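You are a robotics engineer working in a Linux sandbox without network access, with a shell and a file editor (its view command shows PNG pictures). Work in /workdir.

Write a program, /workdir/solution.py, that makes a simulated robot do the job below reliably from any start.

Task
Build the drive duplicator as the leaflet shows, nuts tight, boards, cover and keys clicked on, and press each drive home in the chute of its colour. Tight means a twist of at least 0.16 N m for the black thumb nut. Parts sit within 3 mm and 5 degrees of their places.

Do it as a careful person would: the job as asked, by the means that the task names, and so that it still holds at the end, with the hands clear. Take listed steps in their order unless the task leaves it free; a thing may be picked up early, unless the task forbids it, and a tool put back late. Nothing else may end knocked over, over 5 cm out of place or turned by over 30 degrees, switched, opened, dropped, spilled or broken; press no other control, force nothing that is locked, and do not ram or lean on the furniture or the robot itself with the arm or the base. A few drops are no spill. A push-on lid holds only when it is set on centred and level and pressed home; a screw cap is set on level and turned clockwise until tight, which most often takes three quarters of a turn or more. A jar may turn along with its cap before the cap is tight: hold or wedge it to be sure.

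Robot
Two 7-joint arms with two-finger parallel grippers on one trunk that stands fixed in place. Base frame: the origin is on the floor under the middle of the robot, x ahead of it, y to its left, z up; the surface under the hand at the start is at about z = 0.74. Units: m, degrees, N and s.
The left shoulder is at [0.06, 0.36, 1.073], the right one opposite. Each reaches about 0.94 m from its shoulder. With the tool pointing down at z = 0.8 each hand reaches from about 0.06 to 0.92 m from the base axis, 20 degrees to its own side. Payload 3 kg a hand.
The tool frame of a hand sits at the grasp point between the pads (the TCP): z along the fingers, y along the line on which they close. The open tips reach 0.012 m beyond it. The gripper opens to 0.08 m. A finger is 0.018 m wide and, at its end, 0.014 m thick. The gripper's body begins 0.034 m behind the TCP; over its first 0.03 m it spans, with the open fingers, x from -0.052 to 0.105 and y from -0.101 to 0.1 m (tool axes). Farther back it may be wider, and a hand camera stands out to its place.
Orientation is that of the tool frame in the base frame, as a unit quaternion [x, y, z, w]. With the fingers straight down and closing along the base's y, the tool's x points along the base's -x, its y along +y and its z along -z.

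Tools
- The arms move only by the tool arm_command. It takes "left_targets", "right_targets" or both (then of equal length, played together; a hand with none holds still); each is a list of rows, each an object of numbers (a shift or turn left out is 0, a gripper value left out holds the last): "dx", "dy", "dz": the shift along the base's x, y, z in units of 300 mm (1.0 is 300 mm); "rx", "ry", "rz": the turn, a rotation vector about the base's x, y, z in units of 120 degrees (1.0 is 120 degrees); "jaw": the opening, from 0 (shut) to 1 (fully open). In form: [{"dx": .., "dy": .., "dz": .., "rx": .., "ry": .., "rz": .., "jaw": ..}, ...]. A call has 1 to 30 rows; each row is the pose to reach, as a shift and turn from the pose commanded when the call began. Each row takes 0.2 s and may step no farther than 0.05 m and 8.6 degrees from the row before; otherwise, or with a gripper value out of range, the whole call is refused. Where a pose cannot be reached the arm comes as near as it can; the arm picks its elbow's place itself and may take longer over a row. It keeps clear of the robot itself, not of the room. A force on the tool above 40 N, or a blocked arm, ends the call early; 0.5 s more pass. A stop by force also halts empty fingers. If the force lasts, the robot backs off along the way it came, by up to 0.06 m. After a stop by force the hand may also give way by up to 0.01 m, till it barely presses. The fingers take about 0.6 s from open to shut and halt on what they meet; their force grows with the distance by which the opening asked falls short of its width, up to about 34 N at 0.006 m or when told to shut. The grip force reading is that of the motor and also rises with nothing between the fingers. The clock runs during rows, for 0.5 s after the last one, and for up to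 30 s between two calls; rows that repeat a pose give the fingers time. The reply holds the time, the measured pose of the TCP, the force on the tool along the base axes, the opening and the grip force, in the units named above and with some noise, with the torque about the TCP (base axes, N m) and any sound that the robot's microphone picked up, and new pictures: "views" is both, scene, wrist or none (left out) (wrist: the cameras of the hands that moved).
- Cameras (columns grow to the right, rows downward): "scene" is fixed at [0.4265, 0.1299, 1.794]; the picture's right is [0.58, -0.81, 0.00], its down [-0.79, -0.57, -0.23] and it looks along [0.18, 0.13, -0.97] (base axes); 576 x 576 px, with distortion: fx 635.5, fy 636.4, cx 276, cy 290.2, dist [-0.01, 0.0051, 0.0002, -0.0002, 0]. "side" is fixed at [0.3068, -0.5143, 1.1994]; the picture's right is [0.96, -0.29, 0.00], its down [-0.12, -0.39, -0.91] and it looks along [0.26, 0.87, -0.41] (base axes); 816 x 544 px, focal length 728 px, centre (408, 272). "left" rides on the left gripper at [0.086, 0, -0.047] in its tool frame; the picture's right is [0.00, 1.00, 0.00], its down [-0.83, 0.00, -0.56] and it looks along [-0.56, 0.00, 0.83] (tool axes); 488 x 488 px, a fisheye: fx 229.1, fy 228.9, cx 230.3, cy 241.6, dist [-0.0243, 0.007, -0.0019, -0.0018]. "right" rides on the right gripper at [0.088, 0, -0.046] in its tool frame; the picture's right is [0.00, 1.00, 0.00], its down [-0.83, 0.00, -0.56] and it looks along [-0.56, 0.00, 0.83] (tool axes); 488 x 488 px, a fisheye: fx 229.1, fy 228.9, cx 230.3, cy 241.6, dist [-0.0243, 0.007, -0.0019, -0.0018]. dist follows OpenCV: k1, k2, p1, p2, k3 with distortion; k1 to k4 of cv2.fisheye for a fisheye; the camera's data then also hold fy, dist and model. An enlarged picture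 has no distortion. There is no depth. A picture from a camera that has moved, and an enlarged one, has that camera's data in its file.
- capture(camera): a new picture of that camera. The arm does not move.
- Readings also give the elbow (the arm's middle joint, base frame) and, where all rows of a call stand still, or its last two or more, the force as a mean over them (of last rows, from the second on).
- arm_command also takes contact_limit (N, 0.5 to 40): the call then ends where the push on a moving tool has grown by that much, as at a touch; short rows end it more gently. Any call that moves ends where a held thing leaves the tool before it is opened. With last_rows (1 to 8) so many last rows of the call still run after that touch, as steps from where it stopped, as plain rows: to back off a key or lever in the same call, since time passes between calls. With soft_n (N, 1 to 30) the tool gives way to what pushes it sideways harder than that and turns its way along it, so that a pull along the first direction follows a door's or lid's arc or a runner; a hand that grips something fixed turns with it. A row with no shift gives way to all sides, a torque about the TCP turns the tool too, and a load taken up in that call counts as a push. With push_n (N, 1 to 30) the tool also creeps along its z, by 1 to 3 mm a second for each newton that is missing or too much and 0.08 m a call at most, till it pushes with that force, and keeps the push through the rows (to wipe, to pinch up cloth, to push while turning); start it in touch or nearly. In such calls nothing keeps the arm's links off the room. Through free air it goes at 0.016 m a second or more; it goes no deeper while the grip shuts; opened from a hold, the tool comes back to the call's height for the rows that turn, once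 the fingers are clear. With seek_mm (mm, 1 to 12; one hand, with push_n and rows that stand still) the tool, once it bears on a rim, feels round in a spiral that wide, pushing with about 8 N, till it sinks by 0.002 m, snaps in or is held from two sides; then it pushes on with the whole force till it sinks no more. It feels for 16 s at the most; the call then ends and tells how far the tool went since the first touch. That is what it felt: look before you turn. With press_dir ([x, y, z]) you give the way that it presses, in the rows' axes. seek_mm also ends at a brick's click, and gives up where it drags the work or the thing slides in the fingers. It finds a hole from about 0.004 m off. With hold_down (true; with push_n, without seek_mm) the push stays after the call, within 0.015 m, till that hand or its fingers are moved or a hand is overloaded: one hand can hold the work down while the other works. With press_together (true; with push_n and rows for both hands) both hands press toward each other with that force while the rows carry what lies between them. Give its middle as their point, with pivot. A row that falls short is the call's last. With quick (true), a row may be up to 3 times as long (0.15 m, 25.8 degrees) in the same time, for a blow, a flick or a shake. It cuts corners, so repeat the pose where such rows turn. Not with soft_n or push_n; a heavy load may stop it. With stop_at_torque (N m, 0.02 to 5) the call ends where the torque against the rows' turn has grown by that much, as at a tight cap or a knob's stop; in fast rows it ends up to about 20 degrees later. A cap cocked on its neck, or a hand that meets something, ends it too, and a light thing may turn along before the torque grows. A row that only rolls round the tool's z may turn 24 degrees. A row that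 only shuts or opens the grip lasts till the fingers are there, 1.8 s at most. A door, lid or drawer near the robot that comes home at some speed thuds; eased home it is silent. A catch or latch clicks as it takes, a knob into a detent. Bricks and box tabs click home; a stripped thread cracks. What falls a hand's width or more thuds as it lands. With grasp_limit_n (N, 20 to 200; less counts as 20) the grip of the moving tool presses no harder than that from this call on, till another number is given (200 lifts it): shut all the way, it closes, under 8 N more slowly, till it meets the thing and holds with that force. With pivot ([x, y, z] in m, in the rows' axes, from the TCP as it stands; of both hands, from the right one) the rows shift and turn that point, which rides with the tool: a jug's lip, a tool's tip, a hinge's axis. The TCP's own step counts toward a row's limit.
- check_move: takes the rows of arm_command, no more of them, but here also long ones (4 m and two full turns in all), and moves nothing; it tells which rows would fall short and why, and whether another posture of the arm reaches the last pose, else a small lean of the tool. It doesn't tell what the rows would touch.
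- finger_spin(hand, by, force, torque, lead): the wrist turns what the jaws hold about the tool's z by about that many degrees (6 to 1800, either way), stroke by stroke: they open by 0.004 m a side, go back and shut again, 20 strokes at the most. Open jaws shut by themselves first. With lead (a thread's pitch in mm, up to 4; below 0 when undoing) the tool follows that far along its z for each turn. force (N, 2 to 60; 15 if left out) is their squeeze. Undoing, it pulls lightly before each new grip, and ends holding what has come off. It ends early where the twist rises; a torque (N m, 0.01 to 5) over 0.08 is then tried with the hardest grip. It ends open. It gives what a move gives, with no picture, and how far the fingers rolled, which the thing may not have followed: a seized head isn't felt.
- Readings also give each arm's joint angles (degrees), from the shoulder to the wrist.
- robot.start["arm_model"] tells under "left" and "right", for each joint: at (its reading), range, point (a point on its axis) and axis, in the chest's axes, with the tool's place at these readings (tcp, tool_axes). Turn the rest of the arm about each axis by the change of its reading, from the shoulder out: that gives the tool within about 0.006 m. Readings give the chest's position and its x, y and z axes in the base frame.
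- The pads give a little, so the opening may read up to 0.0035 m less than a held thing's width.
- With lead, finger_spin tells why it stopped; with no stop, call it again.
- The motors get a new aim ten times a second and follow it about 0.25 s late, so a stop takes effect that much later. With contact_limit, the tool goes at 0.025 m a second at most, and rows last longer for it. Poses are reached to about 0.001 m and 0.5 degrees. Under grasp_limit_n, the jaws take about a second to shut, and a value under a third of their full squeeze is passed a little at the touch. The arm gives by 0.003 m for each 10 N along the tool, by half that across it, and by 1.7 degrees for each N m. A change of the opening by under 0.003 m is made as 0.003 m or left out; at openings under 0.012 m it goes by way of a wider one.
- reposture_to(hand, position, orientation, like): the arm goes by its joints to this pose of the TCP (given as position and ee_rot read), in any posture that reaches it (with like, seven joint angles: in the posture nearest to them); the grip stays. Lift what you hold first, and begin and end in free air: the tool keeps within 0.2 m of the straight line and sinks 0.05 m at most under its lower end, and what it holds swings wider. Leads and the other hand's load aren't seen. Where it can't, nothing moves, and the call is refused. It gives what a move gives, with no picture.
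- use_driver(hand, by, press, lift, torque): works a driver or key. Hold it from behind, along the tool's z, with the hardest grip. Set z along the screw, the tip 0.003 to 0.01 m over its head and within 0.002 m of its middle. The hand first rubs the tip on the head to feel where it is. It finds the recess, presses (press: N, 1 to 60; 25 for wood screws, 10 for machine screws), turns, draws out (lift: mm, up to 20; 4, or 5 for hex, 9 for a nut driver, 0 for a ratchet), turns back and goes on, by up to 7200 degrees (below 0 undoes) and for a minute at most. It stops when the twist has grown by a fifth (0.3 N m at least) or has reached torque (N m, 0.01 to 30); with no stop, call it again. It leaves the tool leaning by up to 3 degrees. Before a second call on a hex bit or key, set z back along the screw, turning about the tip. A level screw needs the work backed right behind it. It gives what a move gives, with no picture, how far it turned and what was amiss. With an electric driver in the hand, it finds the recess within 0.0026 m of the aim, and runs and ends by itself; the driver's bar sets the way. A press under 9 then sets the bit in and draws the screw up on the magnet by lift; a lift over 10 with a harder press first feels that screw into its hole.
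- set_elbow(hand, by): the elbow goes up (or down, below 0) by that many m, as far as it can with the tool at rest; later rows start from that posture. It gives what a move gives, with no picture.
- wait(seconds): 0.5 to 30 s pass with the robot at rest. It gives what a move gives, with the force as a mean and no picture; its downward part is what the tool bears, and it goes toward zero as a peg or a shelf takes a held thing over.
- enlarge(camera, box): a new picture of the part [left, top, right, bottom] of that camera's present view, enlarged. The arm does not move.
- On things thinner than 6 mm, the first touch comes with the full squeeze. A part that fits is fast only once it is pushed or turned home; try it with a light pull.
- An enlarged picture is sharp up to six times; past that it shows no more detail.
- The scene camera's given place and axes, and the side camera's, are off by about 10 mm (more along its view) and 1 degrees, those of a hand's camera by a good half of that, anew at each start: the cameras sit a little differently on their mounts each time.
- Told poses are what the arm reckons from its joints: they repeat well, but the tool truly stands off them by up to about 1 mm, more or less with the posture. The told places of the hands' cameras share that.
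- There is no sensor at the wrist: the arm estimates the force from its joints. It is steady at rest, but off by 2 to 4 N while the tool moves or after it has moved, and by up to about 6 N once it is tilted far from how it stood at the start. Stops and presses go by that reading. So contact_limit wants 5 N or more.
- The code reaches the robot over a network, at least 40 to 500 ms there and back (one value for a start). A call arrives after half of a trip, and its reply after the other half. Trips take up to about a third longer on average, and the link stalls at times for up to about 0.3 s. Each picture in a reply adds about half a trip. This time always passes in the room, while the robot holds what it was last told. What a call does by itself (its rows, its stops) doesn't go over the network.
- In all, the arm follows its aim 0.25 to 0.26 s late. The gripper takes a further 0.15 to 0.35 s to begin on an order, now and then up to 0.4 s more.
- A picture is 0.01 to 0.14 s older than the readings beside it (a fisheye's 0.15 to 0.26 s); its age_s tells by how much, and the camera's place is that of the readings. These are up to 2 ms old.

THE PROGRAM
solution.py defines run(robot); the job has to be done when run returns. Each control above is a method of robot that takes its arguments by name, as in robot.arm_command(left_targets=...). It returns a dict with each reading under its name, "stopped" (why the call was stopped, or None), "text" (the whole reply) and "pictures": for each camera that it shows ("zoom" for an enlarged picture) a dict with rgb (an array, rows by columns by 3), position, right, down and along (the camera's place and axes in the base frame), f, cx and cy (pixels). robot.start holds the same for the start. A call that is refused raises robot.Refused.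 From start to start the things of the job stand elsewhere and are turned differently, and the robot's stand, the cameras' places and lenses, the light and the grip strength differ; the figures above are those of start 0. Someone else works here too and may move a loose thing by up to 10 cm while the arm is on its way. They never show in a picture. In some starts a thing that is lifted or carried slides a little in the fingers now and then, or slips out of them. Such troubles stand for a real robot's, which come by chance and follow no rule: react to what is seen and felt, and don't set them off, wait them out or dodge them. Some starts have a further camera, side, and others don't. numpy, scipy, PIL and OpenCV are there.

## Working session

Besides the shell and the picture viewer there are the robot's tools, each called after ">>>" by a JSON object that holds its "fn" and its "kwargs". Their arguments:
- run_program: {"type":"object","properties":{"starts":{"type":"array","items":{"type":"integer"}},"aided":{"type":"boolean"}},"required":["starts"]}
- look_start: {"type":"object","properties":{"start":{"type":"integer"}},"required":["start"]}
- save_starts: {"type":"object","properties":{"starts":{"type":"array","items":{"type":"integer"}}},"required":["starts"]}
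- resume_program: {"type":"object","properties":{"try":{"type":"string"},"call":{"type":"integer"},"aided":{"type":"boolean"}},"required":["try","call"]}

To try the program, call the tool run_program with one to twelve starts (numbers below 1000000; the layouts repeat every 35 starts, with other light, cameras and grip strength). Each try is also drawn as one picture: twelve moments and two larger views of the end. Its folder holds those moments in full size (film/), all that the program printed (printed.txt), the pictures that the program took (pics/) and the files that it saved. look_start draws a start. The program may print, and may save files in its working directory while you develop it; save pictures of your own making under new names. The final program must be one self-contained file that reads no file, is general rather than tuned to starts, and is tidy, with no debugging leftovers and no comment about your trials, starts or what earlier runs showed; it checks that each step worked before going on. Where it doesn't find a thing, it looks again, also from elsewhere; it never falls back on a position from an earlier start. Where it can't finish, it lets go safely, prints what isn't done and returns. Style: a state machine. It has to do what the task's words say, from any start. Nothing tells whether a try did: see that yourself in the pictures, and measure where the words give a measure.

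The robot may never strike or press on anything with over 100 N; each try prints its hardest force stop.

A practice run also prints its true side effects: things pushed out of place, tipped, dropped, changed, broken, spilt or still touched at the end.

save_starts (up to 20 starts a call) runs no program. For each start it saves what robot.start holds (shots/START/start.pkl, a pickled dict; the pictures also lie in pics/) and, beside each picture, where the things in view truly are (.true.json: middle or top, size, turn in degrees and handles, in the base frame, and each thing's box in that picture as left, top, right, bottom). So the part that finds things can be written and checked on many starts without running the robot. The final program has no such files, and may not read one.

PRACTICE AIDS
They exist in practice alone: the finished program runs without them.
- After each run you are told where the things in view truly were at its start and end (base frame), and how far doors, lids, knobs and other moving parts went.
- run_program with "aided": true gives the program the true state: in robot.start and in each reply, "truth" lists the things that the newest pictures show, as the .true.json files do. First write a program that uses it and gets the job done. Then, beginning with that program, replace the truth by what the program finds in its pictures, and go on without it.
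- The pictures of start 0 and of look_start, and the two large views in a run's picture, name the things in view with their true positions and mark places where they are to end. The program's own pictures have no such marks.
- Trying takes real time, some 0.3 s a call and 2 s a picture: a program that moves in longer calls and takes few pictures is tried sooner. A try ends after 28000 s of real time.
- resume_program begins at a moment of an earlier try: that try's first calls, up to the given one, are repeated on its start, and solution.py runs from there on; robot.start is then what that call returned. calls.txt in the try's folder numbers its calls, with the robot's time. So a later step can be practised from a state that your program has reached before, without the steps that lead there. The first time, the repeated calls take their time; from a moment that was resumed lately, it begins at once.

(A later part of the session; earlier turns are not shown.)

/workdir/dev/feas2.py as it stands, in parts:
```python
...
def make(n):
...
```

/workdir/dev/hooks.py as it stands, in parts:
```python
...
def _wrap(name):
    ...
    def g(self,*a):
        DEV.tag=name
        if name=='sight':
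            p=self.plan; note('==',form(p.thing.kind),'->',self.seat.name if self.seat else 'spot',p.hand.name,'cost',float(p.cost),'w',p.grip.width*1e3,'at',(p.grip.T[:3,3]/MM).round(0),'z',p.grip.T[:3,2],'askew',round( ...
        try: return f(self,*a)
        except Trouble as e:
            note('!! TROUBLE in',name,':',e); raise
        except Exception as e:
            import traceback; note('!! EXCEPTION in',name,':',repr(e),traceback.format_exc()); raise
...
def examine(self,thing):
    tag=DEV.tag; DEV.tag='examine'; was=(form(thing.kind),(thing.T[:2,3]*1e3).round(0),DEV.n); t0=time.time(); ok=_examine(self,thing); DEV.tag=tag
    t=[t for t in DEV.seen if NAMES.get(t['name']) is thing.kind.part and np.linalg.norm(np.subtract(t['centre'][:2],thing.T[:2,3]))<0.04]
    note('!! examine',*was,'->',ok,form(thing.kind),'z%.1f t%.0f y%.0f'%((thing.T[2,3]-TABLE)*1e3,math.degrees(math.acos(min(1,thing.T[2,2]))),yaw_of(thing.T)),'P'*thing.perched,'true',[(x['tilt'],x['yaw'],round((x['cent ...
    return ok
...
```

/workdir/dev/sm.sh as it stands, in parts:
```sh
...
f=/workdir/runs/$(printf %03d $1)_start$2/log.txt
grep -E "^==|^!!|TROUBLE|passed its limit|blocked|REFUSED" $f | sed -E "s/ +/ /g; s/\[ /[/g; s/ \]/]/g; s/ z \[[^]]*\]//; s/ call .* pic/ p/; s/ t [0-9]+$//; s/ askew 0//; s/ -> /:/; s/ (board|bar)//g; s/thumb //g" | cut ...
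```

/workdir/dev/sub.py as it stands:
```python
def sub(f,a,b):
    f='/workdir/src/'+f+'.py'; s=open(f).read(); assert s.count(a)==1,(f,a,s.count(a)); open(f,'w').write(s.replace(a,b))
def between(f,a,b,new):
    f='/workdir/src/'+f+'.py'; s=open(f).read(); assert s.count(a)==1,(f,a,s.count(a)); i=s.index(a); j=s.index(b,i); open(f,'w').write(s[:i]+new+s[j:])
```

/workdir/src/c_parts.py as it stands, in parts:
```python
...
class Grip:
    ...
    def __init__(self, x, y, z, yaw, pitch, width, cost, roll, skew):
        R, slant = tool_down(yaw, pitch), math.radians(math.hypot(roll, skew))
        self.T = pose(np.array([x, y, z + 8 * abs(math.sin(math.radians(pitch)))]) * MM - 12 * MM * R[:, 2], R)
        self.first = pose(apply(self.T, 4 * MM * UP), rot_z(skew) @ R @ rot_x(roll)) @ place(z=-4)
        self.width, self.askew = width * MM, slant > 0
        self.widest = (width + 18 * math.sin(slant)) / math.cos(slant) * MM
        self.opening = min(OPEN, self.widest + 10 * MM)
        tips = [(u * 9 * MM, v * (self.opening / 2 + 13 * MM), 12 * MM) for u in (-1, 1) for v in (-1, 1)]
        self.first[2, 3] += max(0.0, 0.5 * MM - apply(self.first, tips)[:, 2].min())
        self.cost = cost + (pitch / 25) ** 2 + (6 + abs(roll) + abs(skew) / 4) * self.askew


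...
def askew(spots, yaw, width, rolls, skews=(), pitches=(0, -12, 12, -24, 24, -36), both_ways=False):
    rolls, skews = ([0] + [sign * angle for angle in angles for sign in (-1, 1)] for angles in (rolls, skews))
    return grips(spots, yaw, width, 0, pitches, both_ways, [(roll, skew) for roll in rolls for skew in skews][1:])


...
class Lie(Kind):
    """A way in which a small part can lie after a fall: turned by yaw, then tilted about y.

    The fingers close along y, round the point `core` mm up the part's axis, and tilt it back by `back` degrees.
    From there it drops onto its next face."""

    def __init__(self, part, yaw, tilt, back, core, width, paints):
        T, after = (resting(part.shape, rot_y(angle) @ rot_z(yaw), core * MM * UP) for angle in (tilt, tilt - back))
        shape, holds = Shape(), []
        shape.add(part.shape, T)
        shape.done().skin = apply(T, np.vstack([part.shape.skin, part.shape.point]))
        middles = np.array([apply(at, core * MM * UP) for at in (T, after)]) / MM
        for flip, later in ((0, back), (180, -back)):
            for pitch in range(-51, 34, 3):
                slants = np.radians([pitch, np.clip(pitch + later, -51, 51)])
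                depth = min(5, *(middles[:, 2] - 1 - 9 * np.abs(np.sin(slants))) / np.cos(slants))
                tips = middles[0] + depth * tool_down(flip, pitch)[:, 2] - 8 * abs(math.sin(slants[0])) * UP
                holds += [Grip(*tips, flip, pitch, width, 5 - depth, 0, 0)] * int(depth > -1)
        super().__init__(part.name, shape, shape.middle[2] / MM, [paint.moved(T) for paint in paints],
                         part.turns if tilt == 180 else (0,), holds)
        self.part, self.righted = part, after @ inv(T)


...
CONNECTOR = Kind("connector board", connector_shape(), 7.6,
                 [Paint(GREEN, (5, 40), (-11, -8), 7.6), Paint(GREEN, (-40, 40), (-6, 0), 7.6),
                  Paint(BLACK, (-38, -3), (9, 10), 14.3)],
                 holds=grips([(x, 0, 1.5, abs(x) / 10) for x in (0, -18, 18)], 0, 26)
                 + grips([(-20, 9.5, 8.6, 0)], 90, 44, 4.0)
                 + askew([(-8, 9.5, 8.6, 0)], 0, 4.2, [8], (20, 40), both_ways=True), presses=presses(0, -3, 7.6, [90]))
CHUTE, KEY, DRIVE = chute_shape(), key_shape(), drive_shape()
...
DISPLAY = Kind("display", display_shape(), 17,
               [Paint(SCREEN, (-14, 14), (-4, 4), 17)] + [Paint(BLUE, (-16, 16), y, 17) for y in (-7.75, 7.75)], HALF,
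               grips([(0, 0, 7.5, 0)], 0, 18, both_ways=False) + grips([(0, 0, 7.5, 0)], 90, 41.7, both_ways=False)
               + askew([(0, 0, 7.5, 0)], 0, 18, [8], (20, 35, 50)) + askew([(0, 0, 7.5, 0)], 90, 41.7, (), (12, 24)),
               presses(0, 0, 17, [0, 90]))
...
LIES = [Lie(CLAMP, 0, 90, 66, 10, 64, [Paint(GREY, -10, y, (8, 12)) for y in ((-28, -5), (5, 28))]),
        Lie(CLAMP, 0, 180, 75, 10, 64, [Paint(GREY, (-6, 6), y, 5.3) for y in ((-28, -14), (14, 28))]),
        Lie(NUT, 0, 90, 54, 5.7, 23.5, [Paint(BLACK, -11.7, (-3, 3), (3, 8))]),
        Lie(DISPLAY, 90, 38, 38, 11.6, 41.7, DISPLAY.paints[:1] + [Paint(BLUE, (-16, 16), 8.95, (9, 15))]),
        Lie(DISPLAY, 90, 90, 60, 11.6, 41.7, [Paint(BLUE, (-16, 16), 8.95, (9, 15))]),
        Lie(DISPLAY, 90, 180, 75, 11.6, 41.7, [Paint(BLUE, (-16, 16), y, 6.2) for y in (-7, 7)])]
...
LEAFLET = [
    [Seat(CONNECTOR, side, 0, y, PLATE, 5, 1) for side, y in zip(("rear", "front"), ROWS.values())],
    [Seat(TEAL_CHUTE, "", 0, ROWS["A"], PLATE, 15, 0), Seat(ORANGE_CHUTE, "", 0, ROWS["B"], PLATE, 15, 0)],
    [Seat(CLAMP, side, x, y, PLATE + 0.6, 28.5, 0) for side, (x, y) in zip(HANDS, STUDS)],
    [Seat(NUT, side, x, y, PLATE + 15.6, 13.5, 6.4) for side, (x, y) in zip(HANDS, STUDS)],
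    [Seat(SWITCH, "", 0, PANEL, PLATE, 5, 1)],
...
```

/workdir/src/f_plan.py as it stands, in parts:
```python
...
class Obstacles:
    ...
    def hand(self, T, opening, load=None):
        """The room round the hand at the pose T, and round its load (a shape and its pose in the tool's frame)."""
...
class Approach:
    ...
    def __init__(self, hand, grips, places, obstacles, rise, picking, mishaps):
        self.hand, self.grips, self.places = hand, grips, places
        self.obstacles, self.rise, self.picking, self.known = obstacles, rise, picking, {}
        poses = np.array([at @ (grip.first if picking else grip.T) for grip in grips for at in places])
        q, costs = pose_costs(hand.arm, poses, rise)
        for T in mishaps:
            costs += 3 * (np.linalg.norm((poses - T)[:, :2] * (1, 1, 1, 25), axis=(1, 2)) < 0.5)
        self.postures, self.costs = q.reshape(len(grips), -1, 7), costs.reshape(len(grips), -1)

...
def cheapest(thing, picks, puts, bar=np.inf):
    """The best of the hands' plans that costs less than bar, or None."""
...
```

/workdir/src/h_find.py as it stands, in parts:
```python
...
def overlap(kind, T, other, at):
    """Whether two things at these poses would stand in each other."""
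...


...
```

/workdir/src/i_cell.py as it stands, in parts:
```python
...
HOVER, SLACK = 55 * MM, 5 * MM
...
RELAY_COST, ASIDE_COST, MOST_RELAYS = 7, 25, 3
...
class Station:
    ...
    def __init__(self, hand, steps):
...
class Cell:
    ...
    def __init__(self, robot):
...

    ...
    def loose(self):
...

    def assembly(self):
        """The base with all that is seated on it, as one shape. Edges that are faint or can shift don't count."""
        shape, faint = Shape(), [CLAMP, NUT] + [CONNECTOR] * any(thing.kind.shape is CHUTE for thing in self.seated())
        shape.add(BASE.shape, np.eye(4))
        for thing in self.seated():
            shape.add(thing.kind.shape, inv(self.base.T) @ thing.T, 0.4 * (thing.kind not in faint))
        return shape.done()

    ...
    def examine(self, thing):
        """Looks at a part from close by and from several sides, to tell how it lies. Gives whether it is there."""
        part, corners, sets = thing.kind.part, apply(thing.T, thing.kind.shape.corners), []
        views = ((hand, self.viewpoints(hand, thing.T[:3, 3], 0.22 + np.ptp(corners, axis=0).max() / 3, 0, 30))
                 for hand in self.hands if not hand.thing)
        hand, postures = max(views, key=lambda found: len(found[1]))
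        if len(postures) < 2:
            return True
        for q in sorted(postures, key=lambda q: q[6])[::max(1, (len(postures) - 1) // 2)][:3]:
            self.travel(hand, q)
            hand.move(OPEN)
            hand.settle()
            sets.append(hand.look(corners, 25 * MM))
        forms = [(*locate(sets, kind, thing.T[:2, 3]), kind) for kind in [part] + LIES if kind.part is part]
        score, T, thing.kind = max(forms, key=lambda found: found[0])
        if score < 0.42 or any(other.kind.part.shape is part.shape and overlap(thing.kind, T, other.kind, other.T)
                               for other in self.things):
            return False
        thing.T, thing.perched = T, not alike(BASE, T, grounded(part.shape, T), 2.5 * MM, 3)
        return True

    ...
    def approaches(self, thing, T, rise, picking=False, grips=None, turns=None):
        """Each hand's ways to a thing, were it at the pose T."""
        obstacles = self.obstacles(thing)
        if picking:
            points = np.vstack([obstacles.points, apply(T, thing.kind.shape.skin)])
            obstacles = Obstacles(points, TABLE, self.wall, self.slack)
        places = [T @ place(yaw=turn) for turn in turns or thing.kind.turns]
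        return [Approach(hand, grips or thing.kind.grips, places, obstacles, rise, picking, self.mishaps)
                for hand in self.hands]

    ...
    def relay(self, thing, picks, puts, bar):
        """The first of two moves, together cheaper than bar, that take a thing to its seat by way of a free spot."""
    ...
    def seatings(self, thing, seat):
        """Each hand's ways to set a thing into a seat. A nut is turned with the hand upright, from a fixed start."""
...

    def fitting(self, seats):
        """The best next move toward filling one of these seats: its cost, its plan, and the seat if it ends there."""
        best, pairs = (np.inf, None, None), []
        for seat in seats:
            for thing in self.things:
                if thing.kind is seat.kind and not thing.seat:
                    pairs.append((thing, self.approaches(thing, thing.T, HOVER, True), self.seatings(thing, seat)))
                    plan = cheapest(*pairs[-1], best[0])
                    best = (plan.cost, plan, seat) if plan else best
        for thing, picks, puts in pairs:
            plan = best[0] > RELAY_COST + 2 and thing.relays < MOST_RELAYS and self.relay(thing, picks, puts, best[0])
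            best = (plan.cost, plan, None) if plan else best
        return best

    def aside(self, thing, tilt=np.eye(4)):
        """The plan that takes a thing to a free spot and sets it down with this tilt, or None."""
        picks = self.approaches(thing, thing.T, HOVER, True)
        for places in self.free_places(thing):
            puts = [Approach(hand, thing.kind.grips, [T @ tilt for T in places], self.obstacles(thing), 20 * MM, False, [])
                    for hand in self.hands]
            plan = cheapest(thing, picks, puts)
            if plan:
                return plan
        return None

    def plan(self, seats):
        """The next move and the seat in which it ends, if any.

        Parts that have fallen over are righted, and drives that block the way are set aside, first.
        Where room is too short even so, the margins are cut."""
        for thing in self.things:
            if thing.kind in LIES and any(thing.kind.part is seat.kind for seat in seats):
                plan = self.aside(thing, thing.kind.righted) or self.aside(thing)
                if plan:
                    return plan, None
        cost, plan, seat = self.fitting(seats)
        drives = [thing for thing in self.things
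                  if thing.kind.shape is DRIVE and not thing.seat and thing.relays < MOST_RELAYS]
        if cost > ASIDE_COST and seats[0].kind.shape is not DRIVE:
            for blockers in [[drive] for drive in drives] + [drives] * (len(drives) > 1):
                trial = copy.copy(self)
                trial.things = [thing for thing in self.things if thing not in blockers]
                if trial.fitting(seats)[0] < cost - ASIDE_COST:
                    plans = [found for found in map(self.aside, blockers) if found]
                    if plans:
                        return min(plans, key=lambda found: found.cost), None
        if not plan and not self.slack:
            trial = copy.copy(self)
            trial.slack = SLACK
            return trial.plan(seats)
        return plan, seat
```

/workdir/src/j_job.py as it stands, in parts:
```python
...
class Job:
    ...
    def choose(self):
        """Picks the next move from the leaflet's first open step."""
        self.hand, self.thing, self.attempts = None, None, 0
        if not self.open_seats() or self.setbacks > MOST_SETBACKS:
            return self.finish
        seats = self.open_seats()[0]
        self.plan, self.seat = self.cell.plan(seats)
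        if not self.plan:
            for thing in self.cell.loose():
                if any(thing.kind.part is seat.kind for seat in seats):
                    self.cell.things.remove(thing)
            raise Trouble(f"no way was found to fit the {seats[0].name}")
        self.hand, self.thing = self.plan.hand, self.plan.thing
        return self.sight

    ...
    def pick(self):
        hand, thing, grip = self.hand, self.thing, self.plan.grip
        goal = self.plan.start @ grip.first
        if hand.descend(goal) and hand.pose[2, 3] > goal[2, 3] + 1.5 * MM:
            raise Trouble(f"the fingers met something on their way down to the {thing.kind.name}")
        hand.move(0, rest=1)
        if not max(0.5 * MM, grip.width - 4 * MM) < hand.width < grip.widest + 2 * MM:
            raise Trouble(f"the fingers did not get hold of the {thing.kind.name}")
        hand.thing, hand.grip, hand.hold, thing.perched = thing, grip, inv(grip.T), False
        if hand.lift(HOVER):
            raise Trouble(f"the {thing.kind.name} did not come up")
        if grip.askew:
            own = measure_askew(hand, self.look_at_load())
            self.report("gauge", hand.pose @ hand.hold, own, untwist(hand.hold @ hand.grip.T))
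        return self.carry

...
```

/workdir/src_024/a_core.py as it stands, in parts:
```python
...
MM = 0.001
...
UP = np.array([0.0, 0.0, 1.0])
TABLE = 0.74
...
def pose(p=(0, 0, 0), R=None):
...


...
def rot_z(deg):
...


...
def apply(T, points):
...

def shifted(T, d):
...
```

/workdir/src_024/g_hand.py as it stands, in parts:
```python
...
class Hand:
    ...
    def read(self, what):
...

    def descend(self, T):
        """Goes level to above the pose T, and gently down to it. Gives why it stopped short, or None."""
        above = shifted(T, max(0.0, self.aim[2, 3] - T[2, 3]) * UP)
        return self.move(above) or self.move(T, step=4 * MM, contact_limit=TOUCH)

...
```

```bash
cd /workdir; for s in 6 13 22; do echo "--- $s"; grep -E "^==|^!! (TROUBLE|examine|EXC)|passed its limit|blocked|REFUSED" runs/025_start$s/log.txt | sed -E "s/ +/ /g; s/\[ /[/g; s/ \]/]/g; s/ z \[[^]]*\]//; s/ call .* pic/ p/; s/ t [0-9]+$//; s/ askew 0//; s/ -> /:/; s/ (board|bar)//g; s/!! TROUBLE in/T/; s/!! examine/  ex/; s/ at \[[^]]*\]//; s/ w [0-9.]+//" | grep -v DROPPED | cut -c1-100; done
```

```text
--- 6
== connector:rear connector right cost 1.26 p 0
  ex connector [614. -209.] 21:False connector z-0.4 t0 y-180 true [] 19s
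  ex connector [585. -4.] 24:True connector z7.9 t9 y-72 P true [(9, -72.0, 14)] 25s
== connector:rear connector left cost 1.49 p 27
== clamp:right clamp left cost 0.38 p 36
 #120 164.1 l arm_ [428.4 120.7 799.6] F [0.9 0.3 -1.2] w63.6 g36 the left forearm leant on somethin
 #122 166.8 l arm_ [428.8 119.8 807.3] F [0.3 -0.3 -0.3] w71.7 g0 the left forearm leant on somethin
 #125 170.8 l arm_ [427.5 118.4 813.2] F [-0.2 -1.2 -1.7] w0.0 g29 the left forearm leant on somethi
  ex clamp [422. 127.] 57:True clamp z0.1 t0 y130 true [(0, 130.0, 7)] 33s
== clamp:right clamp right cost 0.38 p 60
== clamp:left clamp left cost 0.41 p 67
 #211 310.2 l arm_ [428.6 120. 814.7] F [-0.3 -0.2 -1.7] w63.6 g37 the left forearm leant on somethi
 #213 313.4 l arm_ [427.4 118.5 835.9] F [1.2 -0.7 0.3] w71.7 g0 the left forearm leant on something
 #216 317.8 l arm_ [426.4 117.8 839.1] F [-0.3 -0.2 -0.1] w0.0 g25 the left forearm leant on somethi
  ex clamp [430. 114.] 88:True clamp z-0.2 t1 y34 true [(0, 34.0, 7)] 28s
== clamp:left clamp left cost 0.53 p 91
== switch:switch right cost 1.85 p 97
  ex switch [509. 140.] 118:True switch z7.3 t27 y-95 P true [(26, -95.0, 17)] 17s
== switch:switch right cost 3.44 p 121
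T pick : the fingers met something on their way down to the switch
  ex switch [513. 138.] 122:False switch z7.3 t27 y-95 P true [(26, -95.0, 17)] 19s
  ex switch [510. 143.] 145:True switch z7.4 t27 y-95 P true [(26, -95.0, 17)] 18s
== switch:switch right cost 3.97 p 148
== display:display left cost 0.44 p 161
 #472 689.4 l arm_ [437.9 119.9 840.8] F [0.4 -1.4 -2.4] w17.0 g37 the left forearm leant on somethi
 #474 692.0 l arm_ [437.5 119.1 843.2] F [1.4 -1.3 -2.5] w25.2 g0 the left forearm leant on somethin
 #477 695.9 l arm_ [436.1 115.4 852.1] F [0.7 -1.4 0.1] w0.0 g28 the left forearm leant on something
  ex display/L0 [431. 57.] 182:True display/L0 z0.3 t0 y43 true [(38, 133.0, 7)] 29s
T choose : no way was found to fit the display
  ex display/L0 [430. 56.] 205:True display/L0 z0.0 t0 y43 true [(38, 133.0, 7)] 29s
T choose : no way was found to fit the display
  ex display/L0 [431. 57.] 228:True display/L0 z-0.1 t0 y43 true [(38, 133.0, 7)] 31s
T choose : no way was found to fit the display
  ex display/L0 [431. 57.] 251:True display/L0 z-0.1 t0 y43 true [(38, 133.0, 7)] 30s
T choose : no way was found to fit the display
  ex display/L0 [432. 56.] 274:True display/L0 z0.3 t0 y43 true [(38, 133.0, 7)] 32s
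T choose : no way was found to fit the display
  ex display/L0 [431. 56.] 297:True display/L0 z-0.4 t0 y43 true [(38, 133.0, 7)] 31s
T choose : no way was found to fit the display
  ex display/L0 [431. 57.] 320:True display/L0 z-0.3 t0 y43 true [(38, 133.0, 7)] 29s
T choose : no way was found to fit the display
  ex display/L0 [431. 56.] 343:True display/L0 z0.0 t0 y43 true [(38, 133.0, 7)] 31s
T choose : no way was found to fit the display
  ex display/L0 [431. 56.] 366:True display/L0 z-0.1 t0 y43 true [(38, 133.0, 7)] 29s
T choose : no way was found to fit the display
  ex display/L0 [431. 56.] 389:True display/L0 z0.0 t0 y43 true [(38, 133.0, 7)] 36s
T choose : no way was found to fit the display
  ex display/L0 [430. 57.] 412:True display/L0 z-0.1 t0 y43 true [(38, 133.0, 7)] 28s
--- 13
== connector:rear connector left cost 1.25 p 0
  ex connector [626. 42.] 81:True connector z10.6 t1 y-79 P true [(0, -79.0, 17)] 31s
== connector:rear connector right cost 3.55 p 84
== clamp:left clamp left cost 0.39 p 95
  ex clamp/L0 [500. 51.] 116:True clamp/L0 z0.2 t1 y33 true [(90, -147.0, 10)] 28s
== clamp/L0:spot right cost 1.07 p 119
T set_down : the clamp had fallen over
  ex clamp [425. -1.] 141:True clamp z0.4 t1 y45 true [(0, -135.0, 7)] 31s
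== clamp:left clamp left cost 0.40 p 144
== clamp:spot left cost 30.25 askew 50 p 151
== clamp:right clamp left cost 0.40 p 154
  ex clamp [422. 3.] 175:True clamp z0.9 t1 y176 true [(0, -3.0, 7)] 30s
== clamp:right clamp left cost 0.41 p 178
== switch:switch left cost 1.39 p 189
  ex switch [557. 118.] 210:True switch z11.2 t15 y-89 P true [(15, -88.0, 21)] 18s
== switch:switch right cost 1.65 p 213
== display:display left cost 0.43 p 222
  ex display/L2 [509. 83.] 243:True display/L2 z0.7 t0 y144 true [(180, 54.0, 8)] 34s
== display/L2:spot left cost 7.19 p 246
T set_down : the display had fallen over
  ex display/L1 [499. 98.] 268:True display/L1 z0.8 t1 y90 true [(90, -180.0, 9)] 31s
== display/L1:spot left cost 1.12 p 271
T set_down : the display had fallen over
  ex display/L0 [499. 101.] 293:True display/L0 z0.6 t0 y90 true [(38, -180.0, 7)] 37s
== display/L0:spot left cost 0.43 p 296
T set_down : the display had fallen over
 REFUSED reposture_to reposture_to was refused: it found no way there; nothing moved
T recover : reposture_to was refused: it found no way there; nothing moved
  ex display [497. 101.] 328:True display z0.8 t0 y-0 true [(0, 180.0, 8)] 29s
  ex yellow key/L0 [424. 99.] 331:True yellow key z1.1 t0 y-4 true [] 20s
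== display:display right cost 0.44 p 334
== red key:red key right cost 0.37 p 343
  ex red key [539. 106.] 364:True red key/L0 z0.1 t0 y-11 true [(92, 81.0, 7)] 21s
== red key/L0:spot left cost 6.79 p 367
T set_down : the red key had fallen over
  ex red key [484. 113.] 389:True red key z0.9 t0 y-3 true [(0, 126.0, 6)] 18s
== red key:red key right cost 0.37 p 392
== white key:white key right cost 0.42 p 400
  ex yellow key/L1 [425. 99.] 421:True yellow key z1.2 t0 y-2 true [] 25s
  ex white key/L0 [431. 112.] 424:False white key/L1 z-0.1 t0 y96 true [] 18s
  ex white key [620. 126.] 427:True white key z11.4 t0 y1 P true [(0, 21.0, 16)] 18s
== white key:white key left cost 0.68 p 430
--- 22
== connector:rear connector right cost 1.24 p 0
T pick : the connector did not come up
  ex connector [498. -41.] 21:True connector z0.1 t0 y81 true [(0, 81.0, 7)] 25s
== connector:rear connector left cost 1.32 p 24
  ex connector [338. 139.] 45:True connector z8.9 t11 y-147 P true [(11, -147.0, 16)] 23s
== connector:rear connector right cost 2.17 p 48
== clamp:left clamp left cost 0.40 p 62
  ex clamp [547. 52.] 83:True clamp/L1 z0.4 t0 y-152 true [] 32s
== clamp/L1:spot right cost 7.28 p 86
T set_down : the clamp had fallen over
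  ex clamp/L0 [510. 20.] 108:True clamp/L0 z0.4 t0 y136 true [(90, 136.0, 10)] 32s
== clamp/L0:spot left cost 1.17 p 111
T set_down : the clamp had fallen over
  ex clamp [509. 20.] 133:True clamp z-0.0 t0 y135 true [(0, -44.0, 7)] 32s
== clamp:right clamp right cost 0.38 p 136
T pick : the fingers did not get hold of the clamp
  ex clamp [512. -49.] 157:True clamp z0.2 t0 y128 true [(0, -51.0, 7)] 30s
== clamp:right clamp right cost 0.39 p 160
  ex clamp [529. 61.] 181:True clamp z-0.0 t0 y74 true [(0, -106.0, 7)] 32s
== clamp:right clamp right cost 0.38 p 184
== clamp:left clamp left cost 0.40 p 193
== switch:switch left cost 2.40 p 202
  ex switch [414. 249.] 223:True switch z7.2 t23 y-175 P true [(25, -175.0, 18)] 21s
  ex white key [654. 303.] 226:True white key z0.8 t0 y-1 true [(0, -152.0, 6)] 21s
== switch:switch right cost 2.19 p 229
T pick : the fingers met something on their way down to the switch
  ex switch [413. 248.] 230:False switch z7.2 t23 y-175 P true [(25, -175.0, 18)] 15s
  ex switch [415. 248.] 253:True switch z6.9 t23 y-175 P true [(25, -175.0, 18)] 20s
== switch:switch right cost 2.18 p 256
T pick : the fingers met something on their way down to the switch
  ex switch [415. 246.] 257:False switch z6.9 t23 y-175 P true [(25, -175.0, 18)] 18s
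  ex switch [415. 248.] 280:True switch z7.3 t23 y-175 P true [(25, -175.0, 18)] 23s
== switch:switch right cost 3.93 p 283
== display:display left cost 0.60 p 299
  ex display/L2 [507. 5.] 320:True display/L2 z-0.1 t0 y-40 true [(180, 50.0, 8)] 32s
== display/L2:spot left cost 6.45 p 323
T set_down : the display had fallen over
  ex display/L1 [497. 21.] 345:True display/L1 z0.4 t0 y135 true [(90, -135.0, 9)] 37s
== display/L1:spot left cost 0.82 p 348
T set_down : the display had fallen over
  ex display/L0 [496. 22.] 370:True display/L0 z-0.4 t0 y135 true [(38, -135.0, 7)] 34s
== display/L0:spot left cost 0.30 p 373
T set_down : the display had fallen over
  ex display [496. 22.] 395:True display z0.0 t1 y45 true [(1, -135.0, 9)] 40s
== display:display right cost 0.45 p 398
== red key:red key right cost 0.41 p 411
  ex red key/L0 [564. 36.] 432:True red key/L0 z0.0 t0 y-13 true [(90, -100.0, 7)] 23s
== red key/L0:spot left cost 3.59 p 435
T set_down : the red key had fallen over
  ex red key [506. 37.] 457:True red key z0.3 t0 y3 true [(0, -33.0, 6)] 23s
== red key:red key right cost 0.36 p 460
== white key:white key left cost 0.76 p 469
T carry : the left arm stopped on its way: stopped (left hand): the held thing left the tool; the co
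  ex white key/L0 [650. 300.] 490:True white key/L0 z-0.1 t1 y-167 true [(90, -78.0, 7)] 19s
== white key/L0:spot left cost 3.86 p 493
T set_down : the white key had fallen over
  ex white key [506. 37.] 515:True white key z0.3 t0 y0 true [(0, 146.0, 6)] 24s
== white key:white key right cost 0.40 p 518
```

```bash
cd /workdir && f=runs/025_start22/log.txt; grep -B5 -E "did not come up|did not get hold" $f | cut -c1-170 | sed -E 's/ +/ /g'; grep -B4 -m1 "met something" $f | cut -c1-200| sed -E 's/ +/ /g'; grep -B5 -A1 -m1 REFUSED runs/025_start13/log.txt | cut -c1-150| sed -E 's/ +/ /g'; grep -B4 "left the tool; the co" $f | head -4 | cut -c1-150| sed -E 's/ +/ /g'
```

```text
 level true-est [-0.4 -2.9 0. ] y0.3 foot0.0 inB [-28.8 217.1 0. ] y-109.0
 #5 8.4 r arm_ [498.9 -42.3 807.8] F [ 0.8 0.4 -0.6] w35.7 g0 
 #6 11.9 r arm_ {'contact_limit': 7.0} [498.9 -41.7 753.4] F [ 0.8 1.4 -0.1] w35.7 g0 
 #7 13.4 r arm_ [498.8 -41.7 753.4] F [ 0.7 1.4 -0.1] w25.3 g33 
 #8 14.6 r arm_ [498.6 -42.5 808.5] F [ 1.6 0.7 -0.8] w0.0 g26 STOP: stopped in row 2 (right hand): the held thing left the tool; the commanded pose is now the
!! TROUBLE in pick : the connector board did not come up
--
 sight 0.82 0.87 true-est [ 0.7 -2.4 -0.5] y0.4 foot0.0
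 level true-est [ 0.5 -2.3 -0.8] y0.4 foot0.0 inB [-47.2 156.9 0. ] y129.0
 #351 530.7 r arm_ [509.8 18.1 813.3] F [ 1.2 -0.1 0.9] w73.6 g0 
 #352 534.2 r arm_ {'contact_limit': 7.0} [509.5 18.2 759.2] F [ 0.2 1.2 -0.2] w73.6 g0 
 #353 536.0 r arm_ [509.4 18.1 759. ] F [ 0.2 1.1 -0.3] w0.0 g24 
!! TROUBLE in pick : the fingers did not get hold of the clamp bar
 sight 0.68 0.81 true-est [ 1.4 -1.9 -7.6] y-0.2 foot0.0
 level true-est [ 1.7 -1.8 -7.2] y-0.2 foot0.0 inB [ 19.8 -85. 0. ] y-2.0
 #608 944.7 r arm_ [412.9 251.8 814.7] F [ 1. 1.1 -1.3] w41.6 g0 
 #609 948.4 r arm_ {'contact_limit': 7.0} [413.1 251.1 765.1] F [ 0.3 -0.2 0.4] w41.4 g0 STOP: stopped in row 14 (right hand): the force on the tool changed by as much as was asked; the
!! TROUBLE in pick : the fingers met something on their way down to the switch board
 #753 1139.8 l arm_ [498.7 94.1 871.7] F [-3. 1.3 -0.5] w51.1 g0 
 #755 1143.3 l repo [ 374.2 236.9 1045.7] F [-0.7 1. 0.1] w51.1 g0 
 #756 1145.4 l repo [ 249.3 380.5 1220.1] F [-0.9 0.7 -1. ] w51.1 g0 
 #757 1148.2 r repo [ 332.8 -204.2 1122.9] F [ 1.7 -0.9 2. ] w79.8 g0 
 #758 1151.3 r repo [ 414.3 71.7 1067. ] F [ 0.2 -1.1 1.5] w79.8 g0 
 REFUSED reposture_to reposture_to was refused: it found no way there; nothing moved
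!! TROUBLE in recover : reposture_to was refused: it found no way there; nothing moved
 level true-est [-0.4 -2.9 0. ] y0.3 foot0.0 inB [-28.8 217.1 0. ] y-109.0
 #5 8.4 r arm_ [498.9 -42.3 807.8] F [ 0.8 0.4 -0.6] w35.7 g0 
 #6 11.9 r arm_ {'contact_limit': 7.0} [498.9 -41.7 753.4] F [ 0.8 1.4 -0.1] w35.7 g0 
 #7 13.4 r arm_ [498.8 -41.7 753.4] F [ 0.7 1.4 -0.1] w25.3 g33 
```

```bash
cd /workdir && for d in runs/023_start22 runs/025_start22 runs/023_start13 runs/023_start20; do echo $d; awk '/^==/{h=($0 ~ / right cost/)?"R":"L"} /^  level/{s=$0; sub(/.*true-est/,"",s); sub(/ y.*/,"",s); gsub(/ +/," ",s); printf "%s%s", h, s}' $d/log.txt | cut -c1-420; echo; done
```

```text
runs/023_start22
R [ 0.1 -2.6 0. ]R [ 0.5 -2.3 -0.6]L [-0.9 0.3 0. ]L [ 0. 0.3 -0.3]L [ 0.6 0.1 -0.4]R [ 1.2 -2.4 -0.6]R [ 1.3 -2.4 -0.8]R [ 1. -2.1 -0.8]L [-0.3 0.8 -0.5]L [-0.6 0. -0.4]L [-0.3 1. -0.4]R [ 2. -2.1 -0.8]L [-0.9 0.8 -0.4]L level R [ 0.1 -2. -0.4]R [ 0.1 -2.3 -0.1]

runs/025_start22
R [-0.4 -2.9 0. ]L [-0.6 0.3 0. ]R [ 0.1 -0.9 -8.9]L [-0.5 0. 0. ]R level L [-0.5 -0.3 0. ]R [ 0.5 -2.3 -0.8]R [ 0.2 -1.6 -0.8]R [ 0. -2.2 -0.8]L [ 0.4 -0.4 0. ]L [-1.5 0.5 -0.5]R [ 1.7 -1.8 -7.2]R [-0.1 -0.5 -6.9]R [ 0.4 -1.2 -7.3]L [-0.3 0. -0.5]L [-1.5 1.2 -0.5]L [-0.9 -0.8 -0.5]L [ 1.2 -2. -5.5]R [ 0.6 -1.1 -0.9]R [ 2.3 -2.2 -0.9]L [-1.6 0.7 -2.5]R [ 0.3 -1.8 -0.9]L [-0.9 1. -0.5]L [ 0.4 -0.2 -2.5]R [-0.2 -2.4 -0

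runs/023_start13
L [0.1 0.6 0. ]L [ 0.7 0.6 -0.7]L [ 0.3 1.1 -0.7]L [ 0.1 -0. -0.7]L [-0.4 0.4 -0.7]L [ 0.9 -0.5 -0.7]L [ 0.6 1.3 -0.7]L [ 0.6 1.5 -0.7]R [-1. 0.1 0. ]L [ 0.7 0.7 -0.6]L [ 0.3 1. -0.6]L [-0.2 0.8 -0.4]R level R [-0.6 -0.3 -0.6]R [-0.7 -0.5 -0.8]R [-1.4 0.1 -0.6]R [-1.1 0.2 -0.7]

runs/023_start20
L [-0.7 0.7 0. ]L [-1.6 -0.3 -0.2]L [-2.2 0. -0.1]L [-0.3 0.3 -0.2]L [-0.4 -0.1 -0.2]L [-0.1 0. -0.2]R [-0.3 -1.7 0. ]R [ 1.1 -1.6 0. ]R [ 1.1 -2.5 0.6]R [ 1.7 -3.7 0.9]R [1.4 0.1 0.2]L [-0.1 0.8 -0.2]L [-0.6 0.6 -0.2]L [-0.8 1.5 -0.2]L [-0.5 -0.5 -0.2]L [-2.1 -0. -0.2]L [-0.8 -0.1 -0.2]R level R [ 1.3 -1.2 -0.1]L [-0.1 0.8 -0.5]L [-2.9 1.3 -1.4]
```

```bash
cd /workdir && python3 - <<'EOF'
exec(open('/workdir/dev/sub.py').read())
sub('i_cell','''        if score < 0.42 or any(other.kind.part.shape is part.shape and overlap(thing.kind, T, other.kind, other.T)
                               for other in self.things):
''','''        twins = [other for other in self.things if other is not thing and other.kind.part.shape is part.shape]
        if score < 0.42 or any(overlap(thing.kind, T, other.kind, other.T) for other in twins):
''')
sub('c_parts','''        tips = [(u * 9 * MM, v * (self.opening / 2 + 13 * MM), 12 * MM) for u in (-1, 1) for v in (-1, 1)]
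        self.first[2, 3] += max(0.0, 0.5 * MM - apply(self.first, tips)[:, 2].min())
''','''        tips = [(u * 9 * MM, v * (self.opening / 2 + 13 * MM), 12 * MM) for u in (-1, 1) for v in (-1, 1)]
        self.first[2, 3] += max(0.0, 0.5 * MM - apply(self.first, tips)[:, 2].min())
        self.tips = apply(self.first, tips)
''')
sub('f_plan','''        for T in mishaps:
''','''        if picking:
            costs[[apply(at, grip.tips)[:, 2].min() < min(TABLE, at[2, 3]) - 0.5 * MM
                   for grip in grips for at in places]] = np.inf
        for T in mishaps:
''')
sub('g_hand','''    def descend(self, T):
        """Goes level to above the pose T, and gently down to it. Gives why it stopped short, or None."""
        above = shifted(T, max(0.0, self.aim[2, 3] - T[2, 3]) * UP)
''','''    def descend(self, T, axis=UP):
        """Goes level to above the pose T, and gently down to it along axis. Gives why it stopped short, or None."""
        above = shifted(T, max(0.0, self.aim[2, 3] - T[2, 3]) * axis / axis[2])
''')
sub('j_job','if hand.descend(goal) and hand.pose','if hand.descend(goal, thing.T[:3, 2]) and hand.pose')
sub('c_parts','''        super().__init__(part.name, shape,''','''        across, side = np.ptp(shape.corners[:, 0]) / MM, [(shape.middle[0] / MM, 0, 2, 0)]
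        holds += grips(side, 90, across, 3) + askew(side, 90, across, [8], (20, 35), both_ways=True)
        super().__init__(part.name, shape,''')
sub('c_parts','''    From there it drops onto its next face."""
''','''    From there it drops onto its next face. Grips from the side only serve to take it to where there is room."""
''')
between('i_cell','    def fitting(','    def aside(','''    def fitting(self, seats):
        """The best next move toward filling one of these seats: its cost, its plan, and the seat if it ends there."""
        best, pairs = (np.inf, None, None), []
        for seat in seats:
            for thing in self.loose():
                if thing.kind is seat.kind:
                    pairs.append((thing, self.approaches(thing, thing.T, HOVER, True), self.seatings(thing, seat)))
                    plan = cheapest(*pairs[-1], best[0])
                    best = (plan.cost, plan, seat) if plan else best
        for thing, picks, puts in pairs:
            plan = best[0] > RELAY_COST + 2 and thing.relays < MOST_RELAYS and self.relay(thing, picks, puts, best[0])
            best = (plan.cost, plan, None) if plan else best
        for thing in self.wanted(seats):
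            plan = not best[1] and thing.kind in LIES and (self.aside(thing, thing.kind.righted) or self.aside(thing))
            best = (plan.cost, plan, None) if plan else best
        return best

''')
s=open('src/i_cell.py').read(); i=s.index('    def plan(self, seats):')
open('src/i_cell.py','w').write(s[:i]+'''    def plan(self, seats):
        """The next move and the seat in which it ends, if any.

        Things that block the way are set aside first. Where room is too short even so, the margins are cut."""
        cost, plan, seat = self.fitting(seats)
        wanted = self.wanted(seats)
        others = [thing for thing in self.loose() if thing not in wanted and thing.relays < MOST_RELAYS]
        drives = [thing for thing in others if thing.kind.shape is DRIVE]
        near = [thing for thing in others if not plan and thing not in drives
                and any(np.linalg.norm((thing.T - part.T)[:2, 3]) < 0.1 for part in wanted)]
        if wanted and cost > ASIDE_COST:
            for blockers in [[thing] for thing in drives] + [drives] * (len(drives) > 1) + [[thing] for thing in near]:
                trial = copy.copy(self)
                trial.things = [thing for thing in self.things if thing not in blockers]
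                if trial.fitting(seats)[0] < cost - ASIDE_COST:
                    plans = [found for found in map(self.aside, blockers) if found]
                    if plans:
                        return min(plans, key=lambda found: found.cost), None
        if wanted and not plan and not self.slack:
            trial = copy.copy(self)
            trial.slack = SLACK
            return trial.plan(seats)
        return plan, seat
''')
sub('i_cell','''    def assembly(self):
''','''    def wanted(self, seats):
        return [thing for thing in self.loose() if any(thing.kind.part is seat.kind for seat in seats)]

    def assembly(self):
''')
sub('j_job','''            for thing in self.cell.loose():
                if any(thing.kind.part is seat.kind for seat in seats):
                    self.cell.things.remove(thing)
''','''            for thing in self.cell.wanted(seats):
                self.cell.things.remove(thing)
''')
EOF
cat > dev/t55.py <<'EOF'
exec(open('/workdir/dev/feas2.py').read().split("if __name__")[0])
cell=make(6)
th=[t for t in cell.things if t.kind is DISPLAY][0]; th.kind,th.T=LIES[3],pose((0.431,0.056,TABLE),rot_z(43))
cell.things=[t for t in cell.things if t.kind is not CONNECTOR]
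t0=time.time(); p,seat=cell.plan(LEAFLET[5]); print(p.thing.kind.name,p.cost,p.grip.width,p.grip.askew,p.goal[:3,2],time.time()-t0)
EOF
OMP_NUM_THREADS=1 python3 dev/t55.py; (OMP_NUM_THREADS=1 timeout 500 python3 dev/feas2.py 16 18 19 21 24 25 26 > /tmp/fa.txt 2>&1 &) ; OMP_NUM_THREADS=1 timeout 500 python3 dev/feas2.py 0 2 3 17 27 > /tmp/fb.txt 2>&1; sleep 30; grep -v "survey off" /tmp/fa.txt /tmp/fb.txt -h | cut -c1-170
```

```text
   survey off orange drive [ 0.471  5.786 -2.908] 0.24692862417376205
   survey off teal drive [  1.159 -10.892  -0.095] 0.3503065566767418
display 3.2837262571569874 0.02075453642307743 False [0. 0. 1.] 23.58447813987732
16 base [0.63 0.17] -99 wall 0.55  ~clamp_bar:11 cover:8
18 base [0.62 0.16] -90 wall 0.55  cover:9
19 base [0.64 0.12] -92 wall 0.55  ~thumb_nut:8 cover:8 teal_drive:8
21 base [0.6  0.16] -9 wall 0.55  ~cover:15 cover:8 teal_drive:9
24 base [0.61 0.23] -97 wall 0.65  ~thumb_nut:8 ~thumb_nut:8 ~switch_board:15 cover:9
25 base [0.6  0.09] -87 wall 0.55  ~thumb_nut:8 cover:8
26 base [0.66 0.17] -90 wall 0.55  ~cover:15 cover:8 teal_drive:6
0 base [0.64 0.28] -87 wall 0.70 * ~connector_board:17 ~teal_drive:0 ~thumb_nut:25/7 ~switch_board:17 cover:8
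   missing ['connector board']
2 base [0.66 0.13] -94 wall 0.55 * FAIL:rear_connector_board ~clamp_bar:11 ~cover:15 cover:8 teal_drive:25/14
3 base [0.63 0.14] 98 wall 0.60 * ~clamp_bar:11 ~display:10 ~cover:15 cover:8
    pick red key [1.009 0.285] yaw -0 far [0.953, 1.148] n 0 ok 0
    put red key [0.6   0.147] yaw -90 far [0.581, 0.741] n 754 ok 235
       left links 60 hand 7 [ 0.  0. 14.] w15 [ 0. -0. -1.] [('orange chute', 4), ('cover', 7)]
       left links 60 hand 7 [ 0.  0. 14.] w15 [ 0. -0. -1.] [('orange chute', 3), ('cover', 7)]
17 base [0.65 0.17] -90 wall 0.60 * ~teal_drive:2 ~thumb_nut:11 ~cover:15 cover:8 FAIL:red_key
27 base [0.63 0.17] -95 wall 0.59 * ~orange_drive:1 ~teal_drive:0 ~thumb_nut:12 ~thumb_nut:9 cover:8 ~red_key:25/8
```

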